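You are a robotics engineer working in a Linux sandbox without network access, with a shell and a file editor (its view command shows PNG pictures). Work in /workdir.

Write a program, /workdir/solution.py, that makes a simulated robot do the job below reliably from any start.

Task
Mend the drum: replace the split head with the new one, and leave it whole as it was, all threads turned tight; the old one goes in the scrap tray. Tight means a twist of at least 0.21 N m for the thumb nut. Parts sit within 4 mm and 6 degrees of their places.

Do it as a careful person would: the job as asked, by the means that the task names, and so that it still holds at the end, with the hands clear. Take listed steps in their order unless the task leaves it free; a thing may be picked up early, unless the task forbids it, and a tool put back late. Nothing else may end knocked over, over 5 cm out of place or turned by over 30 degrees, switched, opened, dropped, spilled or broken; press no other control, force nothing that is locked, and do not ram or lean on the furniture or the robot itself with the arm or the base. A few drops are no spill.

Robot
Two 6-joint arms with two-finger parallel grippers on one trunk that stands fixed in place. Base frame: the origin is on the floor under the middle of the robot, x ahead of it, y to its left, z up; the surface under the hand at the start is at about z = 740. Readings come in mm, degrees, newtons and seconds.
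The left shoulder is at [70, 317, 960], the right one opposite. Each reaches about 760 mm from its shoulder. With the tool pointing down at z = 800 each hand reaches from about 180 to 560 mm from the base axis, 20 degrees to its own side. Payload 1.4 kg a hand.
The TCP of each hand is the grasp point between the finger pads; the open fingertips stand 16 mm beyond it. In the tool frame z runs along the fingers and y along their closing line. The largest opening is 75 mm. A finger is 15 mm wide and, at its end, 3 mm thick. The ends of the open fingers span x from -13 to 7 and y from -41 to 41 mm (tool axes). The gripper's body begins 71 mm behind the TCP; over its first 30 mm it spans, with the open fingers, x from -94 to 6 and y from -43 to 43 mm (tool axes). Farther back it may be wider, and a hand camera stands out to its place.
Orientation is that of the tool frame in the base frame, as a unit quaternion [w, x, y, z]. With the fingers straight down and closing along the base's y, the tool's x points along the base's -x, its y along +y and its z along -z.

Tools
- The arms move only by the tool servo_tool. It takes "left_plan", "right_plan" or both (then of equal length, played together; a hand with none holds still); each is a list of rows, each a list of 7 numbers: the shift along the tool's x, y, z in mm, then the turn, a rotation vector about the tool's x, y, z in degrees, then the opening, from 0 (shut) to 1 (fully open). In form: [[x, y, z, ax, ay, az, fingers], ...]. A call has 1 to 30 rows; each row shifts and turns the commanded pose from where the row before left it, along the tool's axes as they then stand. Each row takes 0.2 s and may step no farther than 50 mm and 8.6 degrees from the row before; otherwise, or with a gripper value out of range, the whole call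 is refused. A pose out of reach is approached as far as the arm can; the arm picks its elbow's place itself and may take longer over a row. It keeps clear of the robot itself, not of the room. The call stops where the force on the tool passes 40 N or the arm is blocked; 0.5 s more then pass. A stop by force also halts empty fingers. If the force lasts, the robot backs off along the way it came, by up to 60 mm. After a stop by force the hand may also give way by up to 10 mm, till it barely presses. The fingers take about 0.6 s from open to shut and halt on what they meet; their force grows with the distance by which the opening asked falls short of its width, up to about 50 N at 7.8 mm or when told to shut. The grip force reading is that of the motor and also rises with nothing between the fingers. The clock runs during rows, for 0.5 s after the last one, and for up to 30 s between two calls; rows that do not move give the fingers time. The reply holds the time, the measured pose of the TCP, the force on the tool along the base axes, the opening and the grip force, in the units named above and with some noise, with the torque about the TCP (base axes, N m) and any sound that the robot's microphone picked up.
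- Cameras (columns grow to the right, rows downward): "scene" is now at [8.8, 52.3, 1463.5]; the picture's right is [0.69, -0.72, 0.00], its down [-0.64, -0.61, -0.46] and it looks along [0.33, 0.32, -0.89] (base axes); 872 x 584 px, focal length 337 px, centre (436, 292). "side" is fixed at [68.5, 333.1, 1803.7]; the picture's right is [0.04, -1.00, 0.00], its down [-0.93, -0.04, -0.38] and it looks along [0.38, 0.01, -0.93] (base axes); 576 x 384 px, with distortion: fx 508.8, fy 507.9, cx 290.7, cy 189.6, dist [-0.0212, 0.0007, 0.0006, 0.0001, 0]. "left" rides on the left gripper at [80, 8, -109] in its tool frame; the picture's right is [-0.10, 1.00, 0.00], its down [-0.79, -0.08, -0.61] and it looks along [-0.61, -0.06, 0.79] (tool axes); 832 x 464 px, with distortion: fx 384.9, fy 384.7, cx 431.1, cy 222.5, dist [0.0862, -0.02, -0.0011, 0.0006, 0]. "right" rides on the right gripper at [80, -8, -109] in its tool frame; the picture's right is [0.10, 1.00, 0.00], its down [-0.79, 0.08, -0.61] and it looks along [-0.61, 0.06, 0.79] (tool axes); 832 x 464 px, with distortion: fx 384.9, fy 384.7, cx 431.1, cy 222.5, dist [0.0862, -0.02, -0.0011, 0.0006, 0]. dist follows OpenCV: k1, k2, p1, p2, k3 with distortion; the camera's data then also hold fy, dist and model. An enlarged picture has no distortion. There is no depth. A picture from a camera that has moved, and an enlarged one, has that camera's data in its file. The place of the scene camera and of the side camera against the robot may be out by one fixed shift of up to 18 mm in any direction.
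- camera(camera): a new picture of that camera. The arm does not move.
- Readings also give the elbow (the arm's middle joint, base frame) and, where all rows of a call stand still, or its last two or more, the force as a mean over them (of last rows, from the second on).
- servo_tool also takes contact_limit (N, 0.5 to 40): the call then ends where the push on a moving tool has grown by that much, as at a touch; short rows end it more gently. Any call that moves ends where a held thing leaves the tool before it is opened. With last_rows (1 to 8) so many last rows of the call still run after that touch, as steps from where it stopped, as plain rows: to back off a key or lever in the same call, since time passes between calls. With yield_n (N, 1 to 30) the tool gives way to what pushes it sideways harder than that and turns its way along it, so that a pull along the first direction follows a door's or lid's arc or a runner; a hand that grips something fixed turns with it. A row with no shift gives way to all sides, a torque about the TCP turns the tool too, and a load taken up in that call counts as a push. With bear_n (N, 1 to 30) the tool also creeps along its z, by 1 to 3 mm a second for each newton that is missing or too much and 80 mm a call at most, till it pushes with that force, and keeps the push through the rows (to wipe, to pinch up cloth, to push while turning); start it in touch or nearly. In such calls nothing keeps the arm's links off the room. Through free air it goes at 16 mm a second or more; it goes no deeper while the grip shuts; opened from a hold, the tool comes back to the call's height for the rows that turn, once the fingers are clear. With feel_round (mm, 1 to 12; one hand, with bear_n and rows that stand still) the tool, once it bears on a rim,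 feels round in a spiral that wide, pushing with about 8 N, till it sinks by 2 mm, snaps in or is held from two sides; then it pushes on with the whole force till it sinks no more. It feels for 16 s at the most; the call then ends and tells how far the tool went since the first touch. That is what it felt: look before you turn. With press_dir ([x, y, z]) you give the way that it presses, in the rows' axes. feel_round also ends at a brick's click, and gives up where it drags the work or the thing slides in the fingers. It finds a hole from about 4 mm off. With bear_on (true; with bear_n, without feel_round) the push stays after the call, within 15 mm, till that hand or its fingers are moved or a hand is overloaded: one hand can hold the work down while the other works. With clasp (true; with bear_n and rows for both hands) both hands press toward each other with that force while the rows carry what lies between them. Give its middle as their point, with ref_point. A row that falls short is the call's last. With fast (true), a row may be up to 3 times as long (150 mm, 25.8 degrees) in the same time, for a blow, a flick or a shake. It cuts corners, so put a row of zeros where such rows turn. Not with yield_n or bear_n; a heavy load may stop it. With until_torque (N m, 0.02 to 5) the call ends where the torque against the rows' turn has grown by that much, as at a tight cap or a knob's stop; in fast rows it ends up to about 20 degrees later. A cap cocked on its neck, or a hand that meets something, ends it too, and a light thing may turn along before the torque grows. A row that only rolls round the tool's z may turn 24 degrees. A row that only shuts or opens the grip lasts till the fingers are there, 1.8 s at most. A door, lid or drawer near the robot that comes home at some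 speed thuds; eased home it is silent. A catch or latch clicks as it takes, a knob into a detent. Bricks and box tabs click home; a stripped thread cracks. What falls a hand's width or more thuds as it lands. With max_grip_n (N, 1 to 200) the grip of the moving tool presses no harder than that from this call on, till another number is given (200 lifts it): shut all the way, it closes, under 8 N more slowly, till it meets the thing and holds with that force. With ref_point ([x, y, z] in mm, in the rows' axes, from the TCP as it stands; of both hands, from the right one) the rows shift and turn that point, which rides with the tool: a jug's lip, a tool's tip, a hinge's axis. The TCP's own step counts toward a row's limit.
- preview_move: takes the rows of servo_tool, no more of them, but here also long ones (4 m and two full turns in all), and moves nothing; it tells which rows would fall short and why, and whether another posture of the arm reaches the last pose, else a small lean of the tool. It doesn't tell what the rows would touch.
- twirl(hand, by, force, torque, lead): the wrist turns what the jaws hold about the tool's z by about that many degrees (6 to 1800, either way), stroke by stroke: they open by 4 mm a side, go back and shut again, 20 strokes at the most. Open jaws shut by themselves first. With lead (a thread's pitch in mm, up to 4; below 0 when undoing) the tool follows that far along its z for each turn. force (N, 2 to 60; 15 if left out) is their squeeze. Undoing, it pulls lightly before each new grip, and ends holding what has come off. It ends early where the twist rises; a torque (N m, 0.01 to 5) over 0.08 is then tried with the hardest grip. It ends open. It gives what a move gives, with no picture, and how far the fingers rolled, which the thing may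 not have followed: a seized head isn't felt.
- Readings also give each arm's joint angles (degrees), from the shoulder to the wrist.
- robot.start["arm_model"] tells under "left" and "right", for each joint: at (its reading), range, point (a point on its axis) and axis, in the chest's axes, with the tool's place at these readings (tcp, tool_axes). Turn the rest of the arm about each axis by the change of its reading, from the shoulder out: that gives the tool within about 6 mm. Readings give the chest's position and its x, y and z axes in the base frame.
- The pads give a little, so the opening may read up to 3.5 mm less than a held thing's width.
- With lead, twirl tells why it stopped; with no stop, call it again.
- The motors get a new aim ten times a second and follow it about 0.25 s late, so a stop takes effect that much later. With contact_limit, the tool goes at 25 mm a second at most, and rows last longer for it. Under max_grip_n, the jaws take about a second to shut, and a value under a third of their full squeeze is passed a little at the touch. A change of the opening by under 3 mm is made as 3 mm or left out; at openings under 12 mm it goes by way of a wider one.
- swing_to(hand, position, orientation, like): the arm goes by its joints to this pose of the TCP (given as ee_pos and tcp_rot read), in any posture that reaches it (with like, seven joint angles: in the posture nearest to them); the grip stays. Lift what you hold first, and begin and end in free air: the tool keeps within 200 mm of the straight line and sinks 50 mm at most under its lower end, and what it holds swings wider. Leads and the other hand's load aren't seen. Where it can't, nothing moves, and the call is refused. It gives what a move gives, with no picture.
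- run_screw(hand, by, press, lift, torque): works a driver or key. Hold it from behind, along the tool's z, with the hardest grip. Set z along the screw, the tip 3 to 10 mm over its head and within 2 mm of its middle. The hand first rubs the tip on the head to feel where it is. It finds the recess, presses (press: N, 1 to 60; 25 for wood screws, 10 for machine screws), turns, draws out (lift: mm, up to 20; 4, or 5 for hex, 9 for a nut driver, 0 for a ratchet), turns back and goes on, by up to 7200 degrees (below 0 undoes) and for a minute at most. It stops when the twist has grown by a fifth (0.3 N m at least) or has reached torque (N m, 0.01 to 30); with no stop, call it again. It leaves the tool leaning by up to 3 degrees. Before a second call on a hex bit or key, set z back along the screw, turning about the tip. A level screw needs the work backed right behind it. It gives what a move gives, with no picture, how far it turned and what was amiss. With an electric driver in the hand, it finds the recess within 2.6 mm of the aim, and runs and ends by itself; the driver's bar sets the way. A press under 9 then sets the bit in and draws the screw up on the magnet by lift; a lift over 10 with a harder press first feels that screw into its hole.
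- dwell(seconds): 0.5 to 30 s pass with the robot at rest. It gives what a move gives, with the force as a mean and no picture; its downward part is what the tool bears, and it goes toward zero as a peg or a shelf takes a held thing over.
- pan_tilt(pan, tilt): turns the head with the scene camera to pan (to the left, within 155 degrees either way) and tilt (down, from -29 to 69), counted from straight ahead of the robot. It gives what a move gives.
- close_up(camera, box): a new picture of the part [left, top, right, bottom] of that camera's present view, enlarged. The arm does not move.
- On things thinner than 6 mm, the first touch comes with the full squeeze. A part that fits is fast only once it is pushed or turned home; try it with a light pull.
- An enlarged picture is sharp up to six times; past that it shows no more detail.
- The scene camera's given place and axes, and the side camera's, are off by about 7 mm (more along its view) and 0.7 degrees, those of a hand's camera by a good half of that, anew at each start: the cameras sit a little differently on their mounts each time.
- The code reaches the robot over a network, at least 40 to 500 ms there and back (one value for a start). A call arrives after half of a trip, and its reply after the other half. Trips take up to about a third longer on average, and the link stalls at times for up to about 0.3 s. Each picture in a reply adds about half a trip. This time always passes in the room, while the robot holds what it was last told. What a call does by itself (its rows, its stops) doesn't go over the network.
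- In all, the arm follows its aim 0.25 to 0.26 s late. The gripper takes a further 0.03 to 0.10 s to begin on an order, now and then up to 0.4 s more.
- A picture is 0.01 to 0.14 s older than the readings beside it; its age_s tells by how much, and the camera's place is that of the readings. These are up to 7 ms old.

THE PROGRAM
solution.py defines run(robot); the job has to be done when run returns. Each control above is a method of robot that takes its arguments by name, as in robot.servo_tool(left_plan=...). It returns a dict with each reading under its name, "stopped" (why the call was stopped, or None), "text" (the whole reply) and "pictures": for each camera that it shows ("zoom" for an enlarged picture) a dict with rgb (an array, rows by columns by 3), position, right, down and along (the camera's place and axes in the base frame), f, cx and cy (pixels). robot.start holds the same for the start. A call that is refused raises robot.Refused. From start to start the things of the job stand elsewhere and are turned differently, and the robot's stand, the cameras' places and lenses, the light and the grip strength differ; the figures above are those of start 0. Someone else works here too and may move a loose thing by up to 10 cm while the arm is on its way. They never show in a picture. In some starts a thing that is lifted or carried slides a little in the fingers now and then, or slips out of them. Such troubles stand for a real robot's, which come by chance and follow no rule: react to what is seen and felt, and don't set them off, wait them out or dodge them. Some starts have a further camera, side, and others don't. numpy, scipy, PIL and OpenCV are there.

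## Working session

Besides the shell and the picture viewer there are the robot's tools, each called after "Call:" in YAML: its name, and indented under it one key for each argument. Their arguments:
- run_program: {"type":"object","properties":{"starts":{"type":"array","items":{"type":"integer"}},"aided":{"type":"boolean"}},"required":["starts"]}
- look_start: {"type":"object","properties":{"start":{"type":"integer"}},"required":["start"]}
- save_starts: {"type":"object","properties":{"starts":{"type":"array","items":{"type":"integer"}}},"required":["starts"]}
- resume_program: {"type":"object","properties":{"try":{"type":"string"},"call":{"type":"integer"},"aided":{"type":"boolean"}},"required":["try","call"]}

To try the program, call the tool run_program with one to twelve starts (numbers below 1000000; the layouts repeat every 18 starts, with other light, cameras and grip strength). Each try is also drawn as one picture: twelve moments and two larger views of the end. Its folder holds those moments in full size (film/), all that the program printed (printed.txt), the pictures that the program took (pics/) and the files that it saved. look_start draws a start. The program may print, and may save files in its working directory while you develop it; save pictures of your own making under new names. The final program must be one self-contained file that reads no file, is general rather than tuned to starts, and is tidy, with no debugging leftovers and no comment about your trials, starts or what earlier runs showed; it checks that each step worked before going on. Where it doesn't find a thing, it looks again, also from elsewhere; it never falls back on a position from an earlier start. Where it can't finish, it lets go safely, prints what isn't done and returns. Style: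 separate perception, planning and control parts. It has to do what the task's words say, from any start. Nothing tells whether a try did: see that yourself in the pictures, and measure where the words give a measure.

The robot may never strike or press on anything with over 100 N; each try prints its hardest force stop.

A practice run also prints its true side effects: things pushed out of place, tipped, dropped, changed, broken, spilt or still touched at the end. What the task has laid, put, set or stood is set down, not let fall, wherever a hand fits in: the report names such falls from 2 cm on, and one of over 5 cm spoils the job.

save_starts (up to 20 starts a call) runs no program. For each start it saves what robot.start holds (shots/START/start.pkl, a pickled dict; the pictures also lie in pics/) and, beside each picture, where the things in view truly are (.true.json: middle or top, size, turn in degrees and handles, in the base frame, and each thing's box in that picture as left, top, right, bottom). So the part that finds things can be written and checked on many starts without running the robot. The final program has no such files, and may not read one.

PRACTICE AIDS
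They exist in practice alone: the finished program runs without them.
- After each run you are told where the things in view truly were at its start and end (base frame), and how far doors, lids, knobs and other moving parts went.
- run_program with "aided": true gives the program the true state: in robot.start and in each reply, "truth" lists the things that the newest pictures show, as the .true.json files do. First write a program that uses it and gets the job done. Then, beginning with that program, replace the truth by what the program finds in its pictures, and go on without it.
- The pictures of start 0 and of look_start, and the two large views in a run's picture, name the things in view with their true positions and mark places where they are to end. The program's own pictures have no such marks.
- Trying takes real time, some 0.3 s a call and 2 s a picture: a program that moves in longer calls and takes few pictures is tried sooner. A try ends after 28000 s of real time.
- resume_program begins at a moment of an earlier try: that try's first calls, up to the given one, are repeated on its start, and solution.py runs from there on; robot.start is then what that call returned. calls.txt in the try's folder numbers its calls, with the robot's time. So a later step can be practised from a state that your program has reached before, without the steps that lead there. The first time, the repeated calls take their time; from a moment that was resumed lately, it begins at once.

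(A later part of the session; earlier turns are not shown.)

```bash
cd /workdir && cat src/40_world.py && cat src/65_crew.py
```

```text
# ======================================================================================
# Planning: what stands where, and how far an arm keeps from it
# ======================================================================================

PARKED = np.array([75.0, -17, 15, 72, 0, 0])            # of the left arm; the right one is its mirror image
HAND_CAMERA = (80, 0, -112)                             # in the tool's frame


def corner_distance(beside, above):
    """Signed distance from a prism, given the distances from its side and from its end."""
    return np.hypot(np.maximum(beside, 0), np.maximum(above, 0)) + np.minimum(np.maximum(beside, above), 0)


def body_clearance(balls):
    """The gap between each ball (x, y, z, radius) and the room that the robot keeps free round its plate and trunk."""
    x, y, z, radius = np.moveaxis(balls, -1, 0)
    plate = corner_distance(np.maximum(x - PLATE[1, 0], np.abs(y) - PLATE[1, 1]), np.maximum(z - PLATE[1, 2], PLATE[0, 2] - z))
    return np.minimum(plate - 14, np.hypot(x, y) - 90) - radius


class World:
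    """All that is known of the table and the parts. A part is fitted to the drum, stands somewhere, is held or is lost."""

    def __init__(self):
        self.estimator = Estimator()
        self.table = self.leaflet = None                    # top views of the distance to the edge of each
        self.surveyed = None                                # where the drum stood in those top views
        self.fitted = dict(AS_FOUND)                        # name: pose in the drum's frame
        self.standing = {}                                  # name: pose in the frame of its place on the table
        self.lost = {}                                      # name: pose at which it was last known
        self.touched = False                                # whether a hand was at the drum since it was last seen

    def place(self, name, height=0.0):
        return self.estimator.place(name, height)

    def pose(self, name):
        if name in self.fitted:
            return self.place("drum") @ self.fitted[name]
        return self.place(name) @ self.standing.get(name, np.eye(4))

    def stand(self, name, T, sigma=(3, 3, 2)):
        self.estimator.put(name, T, sigma)
        self.standing[name] = inv(self.place(name)) @ T

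    def toppled(self, name):
        return name in self.standing and tilt_of(self.standing[name]) > 0.1

    def stands_on(self, name, level):
        return name in self.standing and not self.toppled(name) and abs(self.standing[name][2, 3] - level) < 1

    def remove(self, name):
        self.fitted.pop(name, None)
        self.standing.pop(name, None)

    def lose(self, name, T):
        self.remove(name)
        self.lost[name] = T

    def touch(self):
        self.estimator.doubt("drum", 2, 1)
        self.touched = True

    def rod(self, i, height=0.0, drum="drum"):
        return (self.place(drum) @ rod_pose(i, height))[:3, 3]

    def astray(self):
        """The drum's pose against the place where it belongs."""
        return inv(self.place("home")) @ self.place("drum")

    def share_astray(self):
        """How much of its leeway the drum has used up."""
        T = self.astray()
        return np.hypot(np.hypot(*T[:2, 3]) / 50, heading(T[:, 0]) / 30)

    def on_map(self, P):
        return P - self.place("survey")[:3, 3] + self.surveyed

    def ground(self, point):
        """The height at which a part that is let go over a point comes to lie."""
        if flat_distance(point, self.place("drum")[:3, 3]) < HEAD_RADIUS:
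            return HEAD_SEAT + HEAD_HEIGHT
        if "rest" in self.standing and flat_distance(point, self.place("rest")[:3, 3]) < 35:
            return NEW_HEAD_LEVEL
        return TRAY_FLOOR if np.abs(apply(inv(self.place("tray")), point)[:2]).max() < TRAY_HALF else 0.0

    def lay(self, name, T):
        """Note a part that was found at a pose; one that lies about level on the ground is taken to do so exactly."""
        level = self.ground(T[:3, 3])
        flat = tilt_of(T) < (25 if name in NUTS else 3.5) and abs(T[2, 3] - TABLE - level) < 9 and level < HEAD_SEAT
        self.stand(name, levelled(T, TABLE + level) if flat else T)

    def vacant(self, name, middle):
        """Whether a lost part can have its middle at a point: off the leaflet, and not in the place of a like part."""
        like = [other for other in (*self.standing, *(set(self.fitted) & set(NUTS)))
                if other != name and not isinstance(SHAPES[other], Block) and (other in NUTS) == (name in NUTS)]
        return (TopView.lookup(self.leaflet, self.on_map(middle)) > 0
                and all(np.linalg.norm(middle_of(SHAPES[other], self.pose(other)) - middle) > 24 for other in like))

    def cylinders(self):
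        """(name, foot, radius, height) of upright cylinders that hold the round things."""
        middle, hoop_on = self.place("drum")[:3, 3], "hoop" in self.fitted
        out = [("drum", middle, HEAD_RADIUS, HEAD_SEAT + HEAD_HEIGHT)]
        out += [("fitted hoop", middle, HEAD_RADIUS, HOOP_SEAT + HOOP_HEIGHT)] * hoop_on
        for i, nut in enumerate(NUTS):
            foot = self.rod(i)
            out += [("lug", foot, 10, 46), (f"rod {i}", foot, 4, ROD_TOP)] + [("fitted hoop", foot, 13, NUT_SEAT)] * hoop_on
            if nut in self.fitted:
                out.append((f"knob {i}", foot, KNOB_RADIUS, self.fitted[nut][2, 3] + NUT_HEIGHT))
        for name in self.standing:
            shape, T = SHAPES[name], self.pose(name)
            middle, cos, sin = middle_of(shape, T), abs(T[2, 2]), np.hypot(*T[:2, 2])
            out.append((name, middle * [1, 1, 0] + TABLE * UP, shape.radius + sin * shape.height / 4,
                        middle[2] - TABLE + cos * shape.height / 2 + sin * shape.radius))
        return out

    def clearance(self, balls, ignore=()):
        """The gap between each ball (x, y, z, radius) and the nearest obstacle."""
        def prism(side, top):
            return corner_distance(side, P[..., 2] - top)

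        P = balls[..., :3]
        gap = P[..., 2] - (-np.inf if "table" in ignore else TABLE)
        if self.leaflet is not None:
            gap = np.minimum(gap, prism(TopView.lookup(self.leaflet, self.on_map(P)), TABLE + LEAFLET_HEIGHT) - 15)
        if "tray" in self.estimator.slots and "tray" not in ignore:
            wall = np.abs(np.abs(apply(inv(self.place("tray")), P)[..., :2]).max(-1) - TRAY_HALF + 2.5) - 2.5
            gap = np.minimum(gap, prism(wall, TABLE + TRAY_HEIGHT))
        for name, foot, radius, height in self.cylinders() if "drum" in self.estimator.slots else []:
            if name not in ignore:
                gap = np.minimum(gap, prism(np.hypot(P[..., 0] - foot[0], P[..., 1] - foot[1]) - radius, TABLE + height))
        return gap - balls[..., 3]


def hand_balls(width):
    """Balls (x, y, z, radius) in the tool's frame that stand for the fingers, the gripper and its camera."""
    levels, backs, thick = np.array(Fingers.SECTIONS)[::-1].T
    balls = []
    for z in (16, 9, 2, -5, -11, -18, -26, -36, -48, -62):
        back = np.interp(z, levels, backs)
        balls += [(x, s * (width / 2 + np.interp(z, levels, thick)), z, 0)
                  for x in np.linspace(back, 6, int((6 - back) / 16) + 2) for s in (-1, 1)]
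    balls += [(x, y, z, 0) for x in (-94, -44, 6) for y in (-44, 0, 44) for z in (-71, -101)]
    return np.array(balls + [(-44, 0, -125, 38), (-44, 0, -160, 38), (30, 0, -135, 18), (*HAND_CAMERA, 31)], float)


def rim_balls(shape, T):
    return np.column_stack([apply(T, shape.rim), np.zeros(len(shape.rim))])


class Reach:
    """Which poses one arm can take and how clear of everything it then is."""

    HAND = np.array([(-4, 0, 2, 16), (-12, 0, -20, 26), (-28, 0, -46, 40), (-44, 0, -88, 62), (-44, 0, -135, 48),
                     (30, 0, -130, 28), (*HAND_CAMERA, 35)], float)

    def __init__(self, world, side, kin):
        self.world, self.side, self.kin = world, side, kin
        self.load = np.zeros((0, 4))                        # balls of a held thing in the tool's frame
        self.other_arm = np.zeros((0, 4))

    def holding(self, balls=()):
        """This arm as it would be with another load, or with none."""
        other = copy.copy(self)
        other.load = np.reshape(balls, (-1, 4))
        return other

    def joints(self, T):
        return self.world.estimator.joints(self.side, T)

    def tool(self, q):
        return self.world.estimator.tool(self.side, q)

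    def balls(self, q, width, as_read=False):
        """Balls in the base frame for the hand, its load and the forearm, at rows of joint values."""
        T = self.kin.forward(q) if as_read else self.tool(q)
        hand = np.vstack([hand_balls(width), self.load])
        _, elbow, first, wrist = self.kin.frames(q)[0]
        links = np.stack([wrist, first, (2 * first + elbow) / 3, (first + 2 * elbow) / 3, elbow], -2)
        P = np.concatenate([hand[:, :3] @ np.swapaxes(T[..., :3, :3], -1, -2) + T[..., None, :3, 3], links], -2)
        radii = np.broadcast_to(np.r_[hand[:, 3], 44, 44, 40, 40, 45], P.shape[:-1])
        return np.concatenate([P, radii[..., None]], -1)

    def bulk(self, q):
        """(centres, radii) of balls that fill the whole arm, for what it hides from the scene camera."""
        T, points = self.tool(q), self.kin.frames(q)[0]
        hand = self.HAND[:, :3] @ np.swapaxes(T[..., :3, :3], -1, -2) + T[..., None, :3, 3]
        links = [np.linspace(a, b, n, axis=-2) for a, b, n in zip(points[:-1], points[1:], (6, 7, 3))]
        return np.concatenate([hand, *links], -2), np.r_[self.HAND[:, 3], np.full(16, 44)]

    def hidden_share(self, poses, points, eye):
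        """For each tool pose, the share of some points that the arm hides from an eye."""
        centres, radii = self.bulk(self.joints(np.asarray(poses)))
        rays = (eye - points) / np.linalg.norm(eye - points, axis=-1, keepdims=True)
        beside = np.linalg.norm(np.cross(centres[..., None, :] - points, rays), axis=-1)
        return (beside < radii[:, None]).any(-2).mean(-1)

    def room(self, q, width, ignore=(), margin=3.0):
        """Least gap for each row of joint values; far below zero where they are out of reach."""
        q = np.asarray(q)
        gaps = np.full(q.shape[:-1], -999.0)
        ok = self.kin.margin(q) > margin
        if ok.any():
            balls = self.balls(q[ok], width)
            gap = np.minimum(self.world.clearance(balls, ignore), body_clearance(self.balls(q[ok], width, as_read=True)))
            for x in self.other_arm:
                gap = np.minimum(gap, np.linalg.norm(balls[..., :3] - x[:3], axis=-1) - balls[..., 3] - x[3])
            hand, upper_arm = balls[:, :-5], np.linspace(self.kin.base, balls[:, -1, :3], 4)[:3, :, None]
            own = np.linalg.norm(hand[..., :3] - upper_arm, axis=-1).min(0) - hand[..., 3] - 50
            gaps[ok] = np.minimum(gap.min(-1), own.min(-1))
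        return gaps

    def ease(self, poses, width, ignore=()):
        """How freely the arm takes each tool pose: its gap to things and to its joints' limits, 15 at the most."""
        q = self.joints(np.asarray(poses))
        return np.minimum(np.minimum(self.room(q, width, ignore), self.kin.margin(q) - 2), 15)

    def goes_plainly(self, start, goal):
        """Whether the shut hand gets from one pose to another without a detour."""
        return Router(self, *self.joints(np.array([start, goal])), 0, 10).plain() is not None

    def route(self, start, goal, width):
        """Joint values to pass through on a clear way from start to goal; None if no way is found."""
        for gap in (32.0, 20.0, 10.0, 3.0):
            router = Router(self, start, goal, width, gap)
            stops = router.plain() if gap > 20 else router.find()
            note('   route', stops and len(stops) - 2, gap)  #DBG
            if stops:
                return stops[1:]
        return None


class Router:
    """Finds a way in joint space that keeps a gap to everything; near its ends it may be as close as they are."""

    WEIGHTS = np.array([1, 1, 1, 0.5, 0.5, 0.35])

    def __init__(self, reach, start, goal, width, gap):
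        self.reach, self.kin, self.width, self.gap = reach, reach.kin, width, gap
        self.ends = np.array([start, goal])
        self.end_rooms = reach.room(self.ends, width, margin=-20)
        self.end_places = self.kin.forward(self.ends)[:, :3, 3]
        self.margin = min(self.kin.margin(self.ends).min() - 1, 2)

    def clear(self, q):
        away = np.linalg.norm(self.kin.forward(q)[..., None, :3, 3] - self.end_places, axis=-1)
        need = np.minimum((self.end_rooms - 3 + 0.2 * away).min(-1), self.gap)
        return self.reach.room(q, self.width, margin=self.margin) >= need

    def passable(self, *stops):
        return all(self.clear(np.linspace(a, b, int(np.abs(b - a).max() / 2.5) + 6)).all() for a, b in zip(stops[:-1], stops[1:]))

    def lifted(self, q, rise):
        T = self.kin.forward(q)
        inward = -direction(heading(T[:3, 3] - self.kin.base))
        for pull in (0, 40, 80, 140, -40, -80) if rise else ():
            high = self.kin.inverse(shift(*(rise * UP + pull * inward)) @ T)
            if self.kin.margin(high) > 2:
                return [high]
        return []

    def plain(self):
        """A way up, across and down; None if none of these is clear."""
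        start, goal = self.ends
        for a, b in sorted(itertools.product((0, 40, 90, 160), repeat=2), key=sum):
            stops = [start, *self.lifted(start, a), *self.lifted(goal, b), goal]
            if self.passable(*stops):
                return stops
        return None

    def find(self):
        return self.plain() or self.shortened(self.search())

    def search(self):
        """Grow a random tree of ways from each end until the two meet."""
        rng = np.random.default_rng(0)
        trees = [[[end]] + [[end, q] for q in self.lifted(end, 40) if self.passable(end, q)] for end in self.ends]

        def nearest(tree, targets):
            gaps = np.linalg.norm((targets[:, None] - [way[-1] for way in tree]) * self.WEIGHTS, axis=-1)
            return [tree[k] for k in gaps.argmin(1)], gaps.min(1)

        for _ in range(60):
            noise = rng.normal(0, (25, 35, 35, 12, 15, 60), (40, 6)) * rng.random((40, 1))
            noise[:, 3] -= noise[:, 1] + noise[:, 2]
            targets = self.ends[0] + rng.random((40, 1)) * (self.ends[1] - self.ends[0]) + noise
            for tree in trees:
                ways, gaps = nearest(tree, targets)
                tips = np.array([way[-1] for way in ways])
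                steps = np.linspace(tips, tips + (targets - tips) * np.minimum(12 / gaps, 1)[:, None], 7)[1:]
                tree += [way + [q] for way, q, ok in zip(ways, steps[-1], self.clear(steps).all(0)) if ok]
            ways, gaps = nearest(trees[1], np.array([way[-1] for way in trees[0][-60:]]))
            for k in np.argsort(gaps)[:3]:
                first, second = trees[0][-60:][k], ways[k]
                if self.passable(first[-1], second[-1]):
                    return first + second[::-1]
        return None

    def shortened(self, stops):
        if stops is None:
            return None
        out, k = [stops[0]], 0
        while k < len(stops) - 1:
            k = next((j for j in range(len(stops) - 1, k + 1, -1) if self.passable(stops[k], stops[j])), k + 1)
            out.append(stops[k])
        return out


# ======================================================================================
# Control: both arms together
# ======================================================================================

class Crew:
    """Both arms and the cameras. One arm works at a time while the other is parked at its side."""

    def __init__(self, robot):
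        self.robot, self.world = robot, World()
        self.arms = {side: Arm(robot, side, self.world) for side in ("left", "right")}
        self.scene = SceneCamera(robot)
        self.eyes = Eyes(self.world, self.scene, list(self.arms.values()))
        self.arm, self.calibrated = None, set()

    @property
    def load(self):
        return self.arm and self.arm.load

    @property
    def reaches(self):
        """Of both arms, as they are with empty hands."""
        return [arm.reach.holding() for arm in self.arms.values()]

    @property
    def eye(self):
        """Where the scene camera is when it faces the drum."""
        return apply(turn(z=heading(self.world.place("drum")[:3, 3]) - self.scene.first[0]), self.scene.lens.pose[:3, 3])

    def park(self, arm):
        goal = PARKED * [1 if arm.name == "left" else -1, 1, 1, 1, 1, 1]
        if np.abs(arm.aim - goal).max() > 3:
            if "drum" not in self.world.estimator.slots:
                arm.travel(np.r_[arm.aim[0], goal[1:]], rest=0)
            arm.travel(goal, rest=0)
        points = np.array([arm.kin.base, *arm.kin.frames(arm.q)[0], arm.tool[:3, 3]])
        balls = np.vstack([np.linspace(a, b, 4) for a, b in zip(points[1:3], points[2:4])] + [points[[0, 4, 5]]])
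        for other in self.arms.values():
            if other is not arm:
                other.reach.other_arm = np.column_stack([balls, np.full(len(balls), 65)])

    def take_arm(self, side):
        """Make one arm the working one."""
        self.park(self.arms["right" if side == "left" else "left"])
        self.arm = self.arms[side]
        if side not in self.calibrated:
            self.calibrate(self.arm)
        return self.arm

    def overview(self, pan, tilt):
        """A picture of the table from above; pan counts from the way in which the head first looked."""
        self.scene.turn_to(self.scene.first[0] + pan, tilt)
        pic = self.scene.picture()
        box = glare_box(pic)
        return self.scene.picture(box) if box else pic

    def overviews(self):
        """Pictures of the table from one place after another, with the arms out of the way."""
        for arm in self.arms.values():
            self.park(arm)
        yield self.overview(0, 60)
        if "side" in self.robot.start["pictures"]:
            yield head_picture(self.robot.camera(camera="side")["pictures"]["side"])
        for pan, tilt in ((25, 52), (-25, 52), (55, 45), (-55, 45)):
            yield self.overview(pan, tilt)

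    def survey(self):
        """Find the drum, the new head, the tray, the leaflet and the table's top."""
        world = self.world
        for pic in self.overviews():
            drum = find_drum(pic, pic.pose)
            if drum is None:
                continue
            colours = Colours(pic, pic.pose, drum)
            head, tray = find_new_head(pic, pic.pose, colours, drum), find_tray(pic, pic.pose, colours)
            if head is not None and tray is not None:
                break
        else:
            raise Mishap("the drum, the new head and the tray are not all seen")
        round_things = [(drum, 118, 105), (head, 100, 47)]
        table, leaflet = map_table(pic, pic.pose, colours, round_things)
        bounds = table_outline(table)
        for pan in (35, -35):
            pic = self.overview(pan, 58)
            table |= bounds & map_table(pic, pic.pose, Colours(pic, pic.pose, drum), round_things)[0]
        world.table, world.leaflet, world.surveyed = distance_from(~table), distance_from(leaflet), drum[:3, 3]
        world.estimator.put("drum", drum, (20, 20, 2))
        world.estimator.put("tray", tray, (20, 20, 2))
        world.stand("new head", levelled(head, TABLE + NEW_HEAD_LEVEL), (20, 20, 2))
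        for mark in ("survey", "home"):
            world.estimator.mark(mark, "drum")
        for name in ("drum", "new head", "tray"):
            self.eyes.look(self.scene, name)

    def calibrate(self, arm):
        """Learn where the camera sits against the fingers, and the arm's errors from views round the drum."""
        views, fingers_seen = 0, False
        for turned, lean, distance in ((0, 10, 320), (50, 20, 260), (90, 0, 260), (0, 40, 250), (-50, 20, 260), (-90, 0, 260)):
            q = plan_view(arm.reach, arm.mount, self.world.place("drum", 80)[:3, 3], turned, distance, lean)
            if q is None:
                continue
            arm.travel(q, Arm.FULL_WIDTH)
            if not fingers_seen:
                fit = locate(arm.picture(masked=False), Fingers(arm.width), inv(arm.given_mounts[0]),
                             np.diag(np.square([4, 4, 4, 0.3, 0.3, 0.3])))
                note('fingers', fit.support, untwist(inv(arm.given_mounts[0]) @ inv(fit.T)))  #DBG
                fingers_seen = fit.holds(0.5)
                arm.mount = inv(fit.T) if fingers_seen else arm.mount
            views += fingers_seen and self.eyes.look(arm, "drum")
        if views < 3:
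            raise Mishap(f"the {arm.name} hand's camera does not find the drum")
        self.calibrated.add(arm.name)
        note('errors', self.world.estimator.x[self.world.estimator.slots[arm.name]][:18], 'drum', self.world.place("drum")[:2, 3])  #DBG

    def viewers(self, point, distance=320.0, lean=10.0):
        """Yields the scene camera and then, if the hands are empty, their cameras looking at a point from several sides."""
        if not self.load:
            self.park(self.arm)
        yield self.scene
        for side in sorted(self.calibrated, key=lambda side: side != self.arm.name) if not self.load else ():
            for turned in (0, 60, -60):
                q = plan_view(self.arms[side].reach, self.arms[side].mount, point, turned, distance, lean)
                if q is not None:
                    self.take_arm(side).travel(q, Arm.FULL_WIDTH)
                    yield self.arm

    def find(self, name):
        """Look for a level thing near its last place and then widely, from one place after another."""
        return any(self.eyes.look(viewer, name, self.eyes.view_of(viewer, name, margin))
                   for viewer in self.viewers(self.world.place(name, 40)[:3, 3])
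                   for margin in ((25, 130) if viewer is self.scene else (25,)))

    def fitted_pose(self, name):
        """The pose in the drum's frame of a part on the drum, seen with the hands clear; None if it is not there."""
        for viewer in itertools.islice(self.viewers(self.world.place("drum", 80)[:3, 3], 300, 30), 2):
            T = self.eyes.fitted_pose(viewer, name)
            if T is not None:
                return T
        return None

    def find_lost(self, name):
        """Find a part that is not where it was: back on the drum, or lying somewhere round its last place."""
        world, last = self.world, middle_of(SHAPES[name], self.world.lost[name])
        if flat_distance(last, (world.place("drum") @ SEATS[name])[:3, 3]) < 45 and near_seat(name, self.fitted_pose(name)):
            world.fitted[name] = shift(z=THREAD * (name in NUTS)) @ SEATS[name]
        else:
            near = np.r_[last[:2], TABLE + world.ground(last) + 15]
            if not any(self.eyes.search(viewer, name, near, radius) for viewer in self.viewers(near)
                       for radius in ((130, 400) if viewer is self.scene else (160,))):
                raise Unfinished(f"the {name} is not found any more")
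        del world.lost[name]
        if world.toppled(name) and name not in NUTS:
            near = middle_of(SHAPES[name], world.pose(name))
            any(viewer is not self.scene and self.eyes.search(viewer, name, near, 40) for viewer in self.viewers(near))

    def recover(self):
        """Back away from whatever went wrong and look at everything again."""
        arm, world = self.arm, self.world
        world.touch()
        arm.relax()
        if arm.load and not arm.gripping:
            world.lose(arm.load, arm.tool @ arm.load_pose)
            arm.unload()
        arm.back_off()
        self.find("drum")
        if self.load:
            return
        for name in ("tray", *world.standing):
            if name in AS_FOUND:
                self.eyes.look(self.scene, name)
            elif not isinstance(SHAPES[name], Block) and not world.toppled(name):
                self.find(name)
        for name in set(NUTS) & set(world.fitted):
            if world.fitted[name][2, 3] > NUT_SEAT + THREAD - 1 and not near_seat(name, self.fitted_pose(name)):
                world.lose(name, world.pose(name))
        for name in list(world.lost):
            self.find_lost(name)

    def put_aside(self):
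        """Set whatever the working hand holds down on a free part of the table, tilted as it is."""
        arm, shape = self.arm, SHAPES[self.load]
        rim = apply(arm.tool @ arm.load_pose, shape.rim)
        low = np.r_[rim[:, :2].mean(0), rim[:, 2].min()]

        def grips(place):
            return [upright(*place, yaw) @ shift(*-low) @ arm.tool for yaw in range(0, 360, 20)]
        places = free_places(self.world, shape.radius + 15, 50, (2 * low + arm.kin.base) / 3)
        _, T = needed(next(spots(arm.reach, places, grips, NUT_WIDE), None), f"there is no place for the {arm.load}")
        arm.travel(arm.joints(shift(z=25) @ T))
        arm.lower(T)
        arm.relax()
        self.world.lay(arm.load, arm.tool @ arm.load_pose)
        arm.unload()
```

```bash
cd /workdir && cat src/50_arm.py && cat src/60_eyes.py
```

```text
# ======================================================================================
# Control: the arms and the head
# ======================================================================================

class Unfinished(Exception):
    """The job cannot go on; the text says why."""


class Mishap(Exception):
    """A step did not go as planned; the robot looks again before it repeats the step."""


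def needed(plan, trouble):
    """A plan that must have been found."""
    if plan is None:
        raise Mishap(trouble)
    return plan


class SceneCamera:
    """The camera on the robot's head."""

    name = "scene"
    NOISE = np.array([0.3, 0.3, 0.6, 0.1, 0.1, 0.08])

    def __init__(self, robot):
        self.robot, self.lens = robot, Picture(robot.start["pictures"]["scene"])
        self.first = self.angles = np.array(robot.start["head pan, tilt"], float)
        self.given = self.lens.pose

    def turn_to(self, pan, tilt):
        self.robot.pan_tilt(pan=float(pan), tilt=float(tilt))
        self.angles = np.array([pan, tilt])
        self.given = turn(z=pan - self.first[0]) @ self.lens.pose @ turn(x=self.first[1] - tilt)

    def face(self, point):
        tilt = min(np.degrees(np.arctan2(self.given[2, 3] - point[2], np.hypot(*point[:2]) - 50)), 68)
        if np.hypot(*((self.angles - (heading(point), tilt)) * (np.cos(np.radians(tilt)), 1))) > 10:
            self.turn_to(heading(point), tilt)

    def picture(self, box=None):
        if box is None:
            pic = head_picture(self.robot.camera(camera=self.name)["pictures"][self.name])
        else:
            pic = head_picture(self.robot.close_up(camera=self.name, box=box)["pictures"]["zoom"])
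        self.given = pic.pose
        return pic


class Arm:
    """Moves a hand to true poses: it undoes the estimated errors and leads each joint by its friction."""

    FRICTION = np.array([0.25, 0.8, 0.7, 0.45, 0.35, 0.4])
    FULL_WIDTH = 75.0
    NOISE = np.array([0.12, 0.12, 0.12, 0.05, 0.05, 0.05])

    def __init__(self, robot, name, world):
        self.robot, self.name, self.estimator = robot, name, world.estimator
        self.kin = Kinematics(robot.start, name)
        self.estimator.add_arm(name, self.kin)
        self.reach = Reach(world, name, self.kin)
        self.q = None
        self._read(robot.start)
        self.command, self.aim, self.way = self.q.copy(), self.q.copy(), np.zeros(6)
        self.friction, self.sag = self.FRICTION.copy(), np.zeros(6)
        self.opening = self.width
        self.lens = Picture(robot.start["pictures"][name])
        self.given_mounts = [inv(self.kin.forward(self.q)) @ self.lens.pose]
        self.mount = self.given_mounts[0]
        self.load = self.load_pose = None               # name of the held part, and its pose in the tool's frame

    def _read(self, reply):
        prefix = self.name + "_"
        R = Rotation.from_quat(np.roll(reply[prefix + "tcp_rot"], -1)).as_matrix()
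        q = self.kin.inverse(pose(R, reply[prefix + "ee_pos"]))
        if self.q is not None:
            self.estimator.arm_moved(self.name, q - self.q)
        self.q, self.width, self.angles = q, reply[prefix + "grip_width"], reply[prefix + "joint angles"]
        self.torque = np.array(reply[prefix + "torque"])
        self.reply, self.force = reply, np.array(reply[prefix + "force"])  #DBG

    @property
    def tool(self):
        return self.estimator.tool(self.name, self.q)

    @property
    def camera(self):
        return self.tool @ self.mount

    def joints(self, T):
        return self.estimator.joints(self.name, T)

    def miss(self, T):
        """Where the hand is, seen from a pose that it was sent to."""
        return (inv(T) @ self.tool)[:3, 3]

    def hold(self, name, T):
        self.load, self.load_pose, self.reach.load = name, T, rim_balls(SHAPES[name], T)

    @property
    def gripping(self):
        """Whether something keeps the fingers wider open than they were told."""
        return self.width > self.opening + 1

    def unload(self):
        self.load, self.load_pose, self.reach.load = None, None, np.zeros((0, 4))

    def picture(self, box=None, masked=True):
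        """A picture from the hand's camera; the joint values are brought up to that moment."""
        if box is None:
            pic = Picture(self.robot.camera(camera=self.name)["pictures"][self.name])
        else:
            pic = Picture(self.robot.close_up(camera=self.name, box=box)["pictures"]["zoom"])
        first = self.given_mounts[0]
        self.given_mounts.append(inv(self.kin.forward(self.q)) @ pic.pose)
        given = first @ twist(np.median([untwist(inv(first) @ T) for T in self.given_mounts[-40:]], axis=0))
        self.q = self.kin.inverse(pic.pose @ inv(given))
        if masked:
            for hull in Fingers(self.width).hulls():
                pic.block(apply(inv(self.mount), hull))
        return pic

    def _send(self, commands, opening, **options):
        """Play commanded joint values as rows; returns whether a torque that was asked for ended them."""
        most = 3.0 if options.get("fast") else 1.0
        rows, ends, at = [], [], self.kin.forward(self.command)
        for goal in self.kin.forward(np.clip(commands, self.kin.lo + 0.5, self.kin.hi - 0.5)):
            step = untwist(inv(at) @ goal)
            count = int(max(np.linalg.norm(step[:3]) / 49, np.linalg.norm(step[3:]) / 8.55) / most) + 1
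            for k in range(count, 0, -1):
                step = np.round(untwist(inv(at) @ goal) / k, 8)
                at = at @ twist(step)
                rows.append([*step.tolist(), float(np.clip(opening / self.FULL_WIDTH, 0, 1))])
                ends.append(at)
        for i in range(0, len(rows), 30):
            try:
                reply = self.robot.servo_tool(**{self.name + "_plan": rows[i:i + 30]}, **options)
            except self.robot.Refused as refusal:
                raise Mishap(f"a move was refused: {refusal}") from refusal
            self._read(reply)
            self.command, self.opening = self.kin.inverse(ends[i:i + 30][-1]), opening
            if reply["stopped"] or "out of reach" in reply["text"]:
                self.command, self.aim, self.way = self.q.copy(), self.q.copy(), np.zeros(6)
                if "torque grew" in (reply["stopped"] or ""):
                    return True
                raise Mishap(reply["stopped"] or f"a pose is beyond the {self.name} arm's reach")
        return False

    def _anchor(self):
        """Command the present pose outright, since the small errors of rows add up in the commanded pose."""
        command = self.q + self.sag
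        T = self.kin.forward(command)
        try:
            reply = self.robot.swing_to(hand=self.name, position=T[:3, 3].tolist(), like=self.angles,
                                        orientation=np.roll(Rotation.from_matrix(T[:3, :3]).as_quat(), 1).tolist())
        except self.robot.Refused:
            note('   anchor refused')  #DBG
            return
        before = self.q  #DBG
        self._read(reply)
        if np.abs(self.q - before).max() > 0.5: note('   anchor moved', self.q - before)  #DBG
        self.command, self.aim, self.way = self.q.copy() if reply["stopped"] else command, self.q.copy(), np.zeros(6)

    def play(self, path, opening=None, free=False, **options):
        """Follow read joint values, each joint led by its friction in the way that it is going; a new opening is
        set first. A move through free air also tells how large that friction is."""
        if self.kin.margin(np.array(path)).min() < min(self.kin.margin(self.aim) - 1, -8):
            raise Mishap(f"a pose is beyond the {self.name} arm's reach")
        opening = self.opening if opening is None else opening
        commands = [self.command] * (2 if opening < self.opening else int(opening > self.opening))
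        trailing, run = self.q.copy() if free else self.aim.copy(), np.zeros(6)
        for q in path:
            way = np.where(np.abs(q - trailing) > 0.03, np.sign(q - trailing), self.way)
            run = np.where(way == self.way, run, 0) + 0.7 * np.abs(q - trailing)
            trailing += 0.7 * (q - trailing)
            self.way, self.aim = way, q
            commands.append(q + self.sag + way * self.friction)
        twisted = self._send(commands, opening, **options)
        if free:
            short = np.clip(self.aim - self.q, -0.6, 0.6) * (run > 0.8)
            self.sag = np.clip(self.sag + 0.1 * short, -0.5, 0.5)
            self.friction = np.clip(self.friction + 0.15 * short * self.way, 0.4 * self.FRICTION, 2 * self.FRICTION)
        return twisted

    def line(self, T, step=25.0, angle=6.0):
        """Read joint values along the straight way to a true pose."""
        start = self.estimator.tool(self.name, self.aim)
        move = untwist(inv(start) @ T)
        count = int(max(np.linalg.norm(move[:3]) / step, np.linalg.norm(move[3:]) / angle)) + 1
        return list(self.joints(np.array([between(start, T, (k + 1) / count) for k in range(count)])))

    def glide(self, T, step=25.0, **options):
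        """Go straight to a true pose, by steps of so many mm."""
        path = self.line(T, step)
        self.play(path + path[-1:], **options)

    def settle(self, T, step, lead=(0, 0, 0), **options):
        """Glide to a true pose, and again with a longer lead where the hand falls short; returns the lead to use next."""
        for _ in range(5):
            self.glide(T @ shift(*lead), step, **options)
            miss, options = self.miss(T), {}
            note('   settle miss', miss, 'lead', np.array(lead))  #DBG
            lead = np.clip(lead - 0.3 * miss, -7, 7)
            if np.linalg.norm(miss) < 4.5 and miss[2] < 3:
                break
        if np.linalg.norm(miss) > 7 or miss[2] > 4.5:
            raise Mishap("the fingers did not get round what they should grip")
        return lead

    def wind(self, T, drop, radius, turns):
        """Go down from a true pose on a narrow helix, so that a hole finds its pin."""
        shares = np.linspace(0, 1, 8 * turns + 1)[1:]
        poses = [shift(*(radius * min(3 * s, 1) * direction(360 * turns * s) - drop * s * UP)) @ T for s in shares]
        self.play(list(self.joints(np.array(poses + [shift(z=-drop) @ T] * 2))))

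    def travel(self, goal, opening=None, step=35.0, angle=7.5, rest=2):
        """Go by the joints, on a clear way, to read joint values; each leg starts and ends gently."""
        self._anchor()
        opening = self.opening if opening is None else opening
        stops = self.reach.route(self.aim, goal, max(self.width, opening)) if self.kin.margin(goal) > 0 else None
        path = [self.aim]
        for stop in needed(stops, f"the {self.name} arm finds no clear way"):
            poses = self.kin.forward(np.linspace(path[-1], stop, 9))
            moves = np.array([untwist(inv(a) @ b) for a, b in zip(poses[:-1], poses[1:])])
            count = int(8 * max(np.linalg.norm(moves[:, :3], axis=1).max() / step,
                                np.linalg.norm(moves[:, 3:], axis=1).max() / angle)) + 2
            path += list(path[-1] + np.outer(gentle_shares(count), stop - path[-1]))
        self.play(path[1:] + [goal] * rest, opening, free=True)
        note('   travel', self.name[0], 'miss', self.aim - self.q, 'fr', self.friction, 'sag', self.sag)  #DBG

    def relax(self):
        """Stop pressing on anything: aim at where the hand is."""
        self.aim, self.way = self.q.copy(), np.zeros(6)
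        self._send([self.q + self.sag], self.opening)

    def back_off(self):
        """Raise what is held a little; or open the empty fingers and draw them back."""
        if self.load:
            goals = [shift(z=np.clip(TABLE + 170 - self.tool[2, 3], 10, 40)) @ self.tool]
        else:
            self.grip(min(self.width + 16, self.FULL_WIDTH))
            goals = [self.tool @ shift(z=-30), shift(z=30) @ self.tool] * bool(self.tool[2, 3] < TABLE + 200)
        for T in goals:
            if self.kin.margin(self.joints(T)) > 0:
                self.glide(T, step=6)
                return

    def hoist(self, rise, step, drift=(0, 0, 0), **options):
        """Raise the hand, and again where the arm sags under its load."""
        goal = shift(*drift) @ shift(z=rise) @ self.tool
        top = goal[2, 3]
        for _ in range(3):
            self.glide(goal, step, **options)
            note('   hoist short', top - self.tool[2, 3])  #DBG
            if top - self.tool[2, 3] < 7:
                return
            goal, options = shift(z=top - self.tool[2, 3]) @ goal, {}
        raise Mishap(f"the {self.load} does not come up")

    def lower(self, T, most=12.0):
        """Go down to a true pose and on past it until the hand is held back; returns whether it was, about there."""
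        for beyond in np.arange(6.0, most + 7, 4.0):
            self.glide(shift(z=-beyond) @ T, step=3)
            note('   lower', beyond, 'miss', self.tool[:3, 3] - T[:3, 3], 'F', self.force)  #DBG
            if self.tool[2, 3] - T[2, 3] + beyond > 5:
                return self.tool[2, 3] - T[2, 3] < 14
        return False

    def grip(self, opening):
        """Set the fingers' opening in mm with the arm at rest."""
        self._send([self.command], opening)


# ======================================================================================
# Perception in action: the cameras keep the world up to date
# ======================================================================================

class Eyes:
    """Takes pictures with the scene camera or a hand's camera, the viewer, and measures things in them."""

    DOUBTS = ((0.4, 0.2, 0.2), (6, 5, 0.27), (40, 15, 0.3))     # a thing's move in mm and degrees; support needed
    ROD_DOUBTS = ((0, 0, 0.3), (2, 5, 0.42), (3, 18, 0.42))     # the same for the drum's turn, which only its rods show
    LOOSE = np.array([1.5, 1.5, 0.3, 0.2, 0.2, 0.7])            # play of the head and the hoop on the shell
    COARSE = np.array([2, 2, 6, 0.5, 0.5, 0.5])                 # error of a fit of the tray, whose walls are thick
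    SLIP = {NUT: ((3, 0.8, 3, 2.5, 4, 0.1), PINCH), HOOP: ((3, 0.5, 2, 2, 3, 1.5), PINCH),
            HEAD: ((3, 0.7, 3, 4, 0.1, 2), TIPS)}               # how a held part may shift, and about which point

    def __init__(self, world, scene, arms):
        self.world, self.estimator, self.scene, self.arms = world, world.estimator, scene, arms

    def view(self, viewer, centre=None, radius=0.0):
        """A picture without the robot's own parts, enlarged round a ball if one is given."""
        box = None
        if centre is not None:
            if viewer is self.scene:
                viewer.face(centre)
            box = viewer.lens.box_round(apply(inv(self.estimator.camera(viewer)), centre), radius)
        pic = viewer.picture(box)
        for arm in self.arms if viewer is self.scene else ():
            centres, radii = arm.reach.bulk(arm.q)
            pic.block_balls(apply(inv(self.estimator.camera(viewer)), centres), radii)
        return pic

    def view_of(self, viewer, name, margin=25.0):
        shape = SHAPES[name]
        if viewer is not self.scene:
            return self.view(viewer)
        return self.view(viewer, middle_of(shape, self.world.pose(name)), shape.radius + margin)

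    def _in_the_way(self, viewer, name):
        """(shape, pose in the camera's frame) of what may hide a thing."""
        back, world = inv(self.estimator.camera(viewer)), self.world
        others = [(SHAPES[arm.load], back @ arm.tool @ arm.load_pose) for arm in self.arms if arm.load not in (None, name)]
        return others + [(drum_shape(world.fitted), back @ world.place("drum"))] * (name != "drum")

    def _hide_other_knobs(self, viewer, pic, name):
        world, back = self.world, inv(self.estimator.camera(viewer))
        knobs = [apply(back @ world.pose(other), (NUT_HEIGHT - 7) * UP) for other in NUTS
                 if other != name and (other in world.fitted or other in world.standing)]
        pic.block_balls(knobs, np.full(len(knobs), KNOB_RADIUS + 4))

    def _measure(self, viewer, pic, name, shape, noise, doubts):
        """Fit a level thing, allowing for ever larger moves until it is found well, and take the result in."""
        estimator, level = self.estimator, self.world.pose(name)[2, 3] - TABLE
        others, before = self._in_the_way(viewer, name), estimator.P
        best, after = None, before
        for mm, degrees, least in doubts:
            estimator.P = before.copy()
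            estimator.doubt(name, mm, degrees)
            fit = locate(pic, shape, *estimator.expect(viewer, name, level, noise), others)
            seen(self, viewer, name, pic, shape, fit, others, mm, level, noise)  #DBG
            if fit.holds(least) and fit.found > 12 + mm + 1.5 * degrees and (best is None or fit.merit > 1.15 * best.merit):
                best, after = fit, estimator.P
            if best and best.support > 0.36:
                break
        estimator.P = after
        if best:
            estimator.observe(viewer, name, level, noise, best)
        return best is not None

    def _measure_toppled(self, viewer, pic, name):
        shape, T, camera = SHAPES[name], self.world.pose(name), self.estimator.camera(viewer)
        middle = shift(*middle_of(shape, T))
        centred, others = Group([(shape, inv(middle) @ T)]), self._in_the_way(viewer, name)
        fit = locate(pic, centred, inv(camera) @ middle, np.diag(np.square([6, 6, 3 + shape.radius / 20, 5, 5, 7])), others)
        T = camera @ fit.T @ inv(middle) @ T
        fallen(name, pic, fit, T, camera, others)  #DBG
        return self._accept(name, fit, T, shape.likely)

    def _accept(self, name, fit, T, least):
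        good = fit.holds(least) and fit.count > (50 if name in NUTS else 140) and self.world.vacant(name, middle_of(SHAPES[name], T))
        if good:
            self.world.lay(name, T)
        return good

    def _measure_drum(self, viewer, pic, doubts):
        """First as a whole, then by its rods and nuts alone. A drum that has moved untouched has a new home."""
        world, before = self.world, self.world.astray()
        if not self._measure(viewer, pic, "drum", drum_shape(world.fitted), viewer.NOISE + self.LOOSE, doubts):
            return False
        if flat_distance(before[:3, 3], world.astray()[:3, 3]) > 20:
            pic = self.view_of(viewer, "drum")
            self._measure(viewer, pic, "drum", drum_shape(world.fitted), viewer.NOISE + self.LOOSE, ((10, 15, 0.3),))
        self._measure(viewer, pic, "drum", drum_shape(world.fitted, muted=(HEAD, HOOP)), viewer.NOISE, self.ROD_DOUBTS)
        if not world.touched and flat_distance(before[:3, 3], world.astray()[:3, 3]) > 20:
            self.estimator.mark("home", "drum")
        world.touched = False
        return True

    def look(self, viewer, name, pic=None, doubts=DOUBTS):
        """Measure where a thing stands; returns whether it was seen. A part that may topple must fit well."""
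        pic = pic or self.view_of(viewer, name)
        if name == "drum":
            return self._measure_drum(viewer, pic, doubts)
        if name in NUTS:
            self._hide_other_knobs(viewer, pic, name)
        if self.world.toppled(name):
            return self._measure_toppled(viewer, pic, name)
        if name in AS_FOUND:
            doubts = [(mm, degrees, SHAPES[name].likely) for mm, degrees, _ in doubts[:2]]
        return self._measure(viewer, pic, name, SHAPES[name], viewer.NOISE + self.COARSE * (name == "tray"), doubts)

    def search(self, viewer, name, near, radius):
        """Find a part that may lie in any way within a radius of a point; returns whether it was seen."""
        shape, world, hints = SHAPES[name], self.world, []
        for radius in (radius, 25):
            pic = self.view(viewer, near, max(radius + shape.radius + 15, 75 * (viewer is not self.scene)))
            self._hide_other_knobs(viewer, pic, name)
            camera, others = self.estimator.camera(viewer), self._in_the_way(viewer, name)
            search = FallenSearch(pic, camera, shape, world.ground, lambda middle: world.vacant(name, middle), others)
            fit, T = search.best(near, radius, hints)
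            fallen(name, pic, fit, T, camera, others)  #DBG
            if not fit.holds(0.2):
                break
            near, hints = middle_of(shape, T), [T]
        return self._accept(name, fit, T, shape.sure)

    def confirm(self, arm, name):
        """Measure a thing that the hand has come to; it must still be about where it was."""
        before = inv(arm.tool) @ self.world.pose(name)
        if not (self.look(arm, name) or self.look(self.scene, name)):
            if name in AS_FOUND:
                self.world.lose(name, self.world.pose(name))
            raise Mishap(f"the {name} is not seen where it was")
        if flat_distance((arm.tool @ before)[:3, 3], self.world.pose(name)[:3, 3]) > 20:
            raise Mishap(f"the {name} has moved")

    def check_load(self, arm, pic=None):
        """Measure how the held part sits between the fingers; it must still be there."""
        shape, (sigma, pivot) = SHAPES[arm.load], self.SLIP[SHAPES[arm.load]]
        if not arm.gripping:
            raise Mishap(f"the {arm.load} is not between the fingers")
        if pic is None:
            pic = self.view(arm, middle_of(NUT, arm.tool @ arm.load_pose), 52) if shape is NUT else self.view(arm)
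        centred = Group([(shape, shift(*-pivot) @ arm.load_pose)])
        fit = locate_held(pic, centred, inv(arm.mount) @ shift(*pivot), sigma)
        held(self, arm, pic, centred, fit, pivot)  #DBG
        if fit.holds(0.33):
            arm.hold(arm.load, arm.mount @ fit.T @ shift(*-pivot) @ arm.load_pose)

    def sight(self, arm):
        """Measure the held part against the drum in one picture from the scene camera; returns whether it could."""
        pic = self.view(self.scene, self.world.place("drum", 75)[:3, 3], 135)
        self.look(self.scene, "drum", pic, self.DOUBTS[:2])
        camera = self.estimator.camera(self.scene)
        guess, others = inv(camera) @ arm.tool @ arm.load_pose, self._in_the_way(self.scene, arm.load)
        fit = locate_held(pic, SHAPES[arm.load], guess, (4, 4, 2, 2, 2, 2), others)
        if arm.load == "hoop":
            fit = best_spin(pic, HOOP, fit, (2, 2, 1, 1, 1, 2), others)
        sighted(self, arm, pic, guess, fit, others)  #DBG
        if fit.holds(0.3):
            arm.hold(arm.load, inv(arm.tool) @ camera @ fit.T)
        return fit.holds(0.3)

    def rod_tip(self, arm, i):
        """Where the tip of a rod is, from a picture that also shows the nut which the hand holds over it."""
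        tip = self.world.rod(i, ROD_TOP)
        pic = self.view(arm, tip + 28 * UP, 42)
        self.check_load(arm, pic)
        guess, others = inv(arm.camera) @ shift(*tip), [(NUT, inv(arm.mount) @ arm.load_pose)]
        fit = locate(pic, ROD_TIP, guess, np.diag(np.square([2, 2, 0.3, 1.5, 1.5, 0.1])), others)
        note('   tip', Logged.count, 'sup %.2f n %d' % (fit.support, fit.count), (arm.camera @ fit.T)[:3, 3] - tip)  #DBG
        overlay('t', pic, ROD_TIP, fit.T, others)  #DBG
        return (arm.camera @ fit.T)[:3, 3] if fit.holds(0.5) else tip

    def fitted_pose(self, viewer, name):
        """The pose in the drum's frame of a part that should sit on the drum; None if it is not seen there."""
        world = self.world
        pic = self.view_of(viewer, "drum")
        self.look(viewer, "drum", pic)
        drum = inv(self.estimator.camera(viewer)) @ world.place("drum")
        others = [(drum_shape({other: T for other, T in world.fitted.items() if other != name}), drum)]
        fit = locate_held(pic, SHAPES[name], drum @ world.fitted.get(name, SEATS[name]), (5, 5, 4, 3, 3, 1.5), others)
        note(' fitted', name, Logged.count, 'sup %.2f n %d' % (fit.support, fit.count), untwist(inv(drum @ SEATS[name]) @ fit.T))  #DBG
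        overlay('f', pic, SHAPES[name], fit.T, others)  #DBG
        return inv(drum) @ fit.T if fit.holds(0.3) else None
```

```bash
cd /workdir && cat dev/x_proof.py && cat build.sh final.sh && cat dev/mock.py && ls runs | tail -15 && ls runs/033_start237
```

```text
def proof(job):
    """development only: the twist at which each nut comes loose, after the job"""
    crew=job.crew; out=[]
    for i in job.nut_order(range(4)):
        w=NutWork(crew,i); w.approach(w.strokes.middle,w.strokes.lo)
        back=[w.inch(5),w.inch(3)]; w.arm.relax(); fw=[w.inch(-5),w.inch(-3)]; w.arm.relax(); w.swing(w.azimuth)
        note('PROOF',i,np.round(back,2),np.round(fw,2))
    job.withdraw()
def main(robot):
    job=Job(robot); job.do()
    if not job.steps: proof(job)
#!/bin/bash
# usage: build.sh [dev files...]
cd /workdir; cat src/*.py "$@" > solution.py; python3 -c "import ast;ast.parse(open('solution.py').read())"
#!/bin/bash
# the self-contained program, without the development lines
cd /workdir; cat src/*.py | grep -v '#DBG$' > "${1:-solution.py}"
python3 dev/lint.py "${1:-solution.py}"
# offline dry run: perfect arm, no pictures
import sys
exec(open('/workdir/dev/off.py').read().replace('open(f).read() for','open(f).read().replace("-11.5 <","-13 <") for'))
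N=[]
def note(*a): N.append(' '.join(str(x) for x in a))
def tr(*a): return ''
def trace():
    import traceback; note('MISHAP',' < '.join(f.name for f in traceback.extract_tb(sys.exc_info()[2])[:0:-1]),sys.exc_info()[1])
def checkpoint(job): note('CK',job.steps[0][0],job.crew.robot.t)
def print(*a): note('PRINT',*a)
class Logged: count=0
class Mock:
    class Refused(Exception): pass
    def __init__(s): s.start=START; s.r=dict(START); s.r['stopped']=None; s.r['text']=''; s.t=0
    def servo_tool(s,left_plan=None,right_plan=None,**kw):
        side,rows=('left',left_plan) if left_plan else ('right',right_plan)
        T=pose(Rotation.from_quat(s.r[side+'_tcp_rot'],scalar_first=True).as_matrix(),s.r[side+'_ee_pos'])
        for r in rows: T=T@twist(np.array(r[:6]))
        s.t+=0.2*len(rows)+0.9
        s.r=dict(s.r); s.r[side+'_ee_pos']=T[:3,3]; s.r[side+'_tcp_rot']=Rotation.from_matrix(T[:3,:3]).as_quat(scalar_first=True); s.r[side+'_grip_width']=(28 if 0.23<rows[-1][6]<0.25 else rows[-1][6]*75+(4 if rows[-1][6]<0.33 else 0)); s.r['t']=round(s.t); s.r[side+'_torque']=[0,0,0.5*np.sign(sum(r[5] for r in rows))]
        return s.r
    def swing_to(s,hand,position,orientation,like):
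        s.t+=0.9; s.r=dict(s.r); s.r[hand+'_ee_pos']=position; s.r[hand+'_tcp_rot']=orientation; return s.r
def survey(self):
    D,H,Tr,w,l,s=maps()[LAYOUT]; W=self.world
    for a in self.arms.values(): self.park(a)
    W.table,W.leaflet,W.surveyed=distance_from(~w),distance_from(l),D[:3,3]
    W.estimator.put('drum',shift(*s)@D); W.estimator.put('tray',shift(*s)@Tr); W.stand('new head',levelled(shift(*s)@H,TABLE+NEW_HEAD_LEVEL))
    W.estimator.mark('home','drum'); W.estimator.mark('survey','drum')
Crew.survey=survey
Crew.calibrate=lambda self,arm: self.calibrated.add(arm.name)
Eyes.look=Eyes.sight=lambda *a,**k: True
Eyes.check_load=Eyes.view=Eyes.view_of=lambda *a,**k: None
Eyes.rod_tip=lambda self,arm,i: self.world.rod(i,ROD_TOP)
Eyes.fitted_pose=lambda self,v,name: SEATS[name]
Arm.FRICTION=Arm.FRICTION*1e-3
Arm.lower=lambda self,T,*a,**k: (self.glide(T),True)[1]
_stroke=NutWork.stroke
NutWork.stroke=lambda self,*a,**k: (_stroke(self,*a,**k),'until_torque' in k and self.undone<0.5)[1]
_play=Arm.play
def play(self,path,*a,**k):
    m=self.kin.margin(np.array(path)).min()
    if m<1: note('MARGIN',round(m,1),sys._getframe(2).f_code.co_name)
    return _play(self,path,*a,**k)
Arm.play=play
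for LAYOUT in [int(a) for a in sys.argv[1:]] or sorted(maps()):
    N.clear(); t=time.time(); robot=Mock()
    try: run(robot)
    except Exception as e:
        import traceback; N.append('ERROR '+traceback.format_exc()[-700:])
    keep=[]
    for i,l in enumerate(N):
        if l.startswith(('MARGIN','ERROR','MISHAP','PRINT Stop')) or l.startswith('   route') and float(l.split()[-1])<15: keep.append(l.strip()[:900 if 'ERROR' in l else 110]+(' @%d'%i if 'route' in l else ''))
    sys.stdout.write(f"{LAYOUT} t {round(robot.t)} cpu {time.time()-t:.0f} "+''.join(l.split()[2][0] for l in N if l.startswith(('NUT','HEAD')))+' '+' | '.join(list(dict.fromkeys(keep))[:6])+'\n')
    open(f'/tmp/mock{LAYOUT}.txt','w').write('\n'.join(N))
032_start3
032_start58
032_start8
033_start228
033_start229
033_start230
033_start231
033_start232
033_start233
033_start234
033_start235
033_start236
033_start237
033_start238
033_start239
calls.txt
ck_0.pkl
ck_1.pkl
ck_2.pkl
ck_3.pkl
ck_4.pkl
ck_5.pkl
ck_6.pkl
film
film.png
log.pkl
notes.txt
o0016.jpg
o0018.jpg
o0020.jpg
o0024.jpg
o0036.jpg
o0053.jpg
o0072.jpg
o0092.jpg
o0108h.jpg
o0112h.jpg
o0117.jpg
o0120.jpg
o0129.jpg
o0148.jpg
o0168.jpg
o0184h.jpg
o0188h.jpg
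o0193.jpg
o0200.jpg
o0206.jpg
o0220.jpg
o0240.jpg
o0260.jpg
o0280.jpg
o0300.jpg
o0311h.jpg
o0312.jpg
o0315h.jpg
o0320.jpg
o0336.jpg
o0352.jpg
o0355.jpg
o0364.jpg
o0384.jpg
o0404.jpg
o0410h.jpg
o0414h.jpg
o0419.jpg
o0424.jpg
o0428h.jpg
o0431h.jpg
o0435.jpg
o0438.jpg
o0438f.jpg
o0449h.jpg
o0451.jpg
o0454h.jpg
o0455.jpg
o0465.jpg
o0469.jpg
o0469_40.jpg
o0469_6.jpg
o0472.jpg
o0472_40.jpg
o0472_6.jpg
o0474.jpg
o0474_6.jpg
o0479h.jpg
o0481.jpg
o0484h.jpg
o0486.jpg
o0486s.jpg
o0488h.jpg
o0490.jpg
o0490s.jpg
o0501.jpg
o0501f.jpg
o0504.jpg
o0508h.jpg
o0509.jpg
o0512h.jpg
o0513.jpg
o0513s.jpg
o0515.jpg
o0515s.jpg
o0518.jpg
o0518s.jpg
o0521.jpg
o0521s.jpg
o0526.jpg
o0526f.jpg
o0529.jpg
o0533h.jpg
o0536.jpg
o0539h.jpg
o0539t.jpg
o0542h.jpg
o0568.jpg
o0588.jpg
o0608.jpg
o0611.jpg
o0611_6.jpg
o0612.jpg
o0612_6.jpg
o0619.jpg
o0621.jpg
o0623.jpg
o0625.jpg
o0627.jpg
o0629x.jpg
o0630x.jpg
o0633x.jpg
o0637h.jpg
o0640h.jpg
o0645x.jpg
o0648x.jpg
o0660.jpg
o0662.jpg
o0664.jpg
o0666.jpg
o0668.jpg
o0670x.jpg
o0674.jpg
o0678h.jpg
o0684h.jpg
o0684t.jpg
o0687h.jpg
o0692.jpg
o0708.jpg
o0728.jpg
o0748.jpg
o0759x.jpg
o0763h.jpg
o0767.jpg
o0770.jpg
o0773.jpg
o0776.jpg
o0776_40.jpg
o0776_6.jpg
o0779.jpg
o0779_40.jpg
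o0779_6.jpg
o0782.jpg
o0782_40.jpg
o0782_6.jpg
pics
printed.txt
solution.py
```

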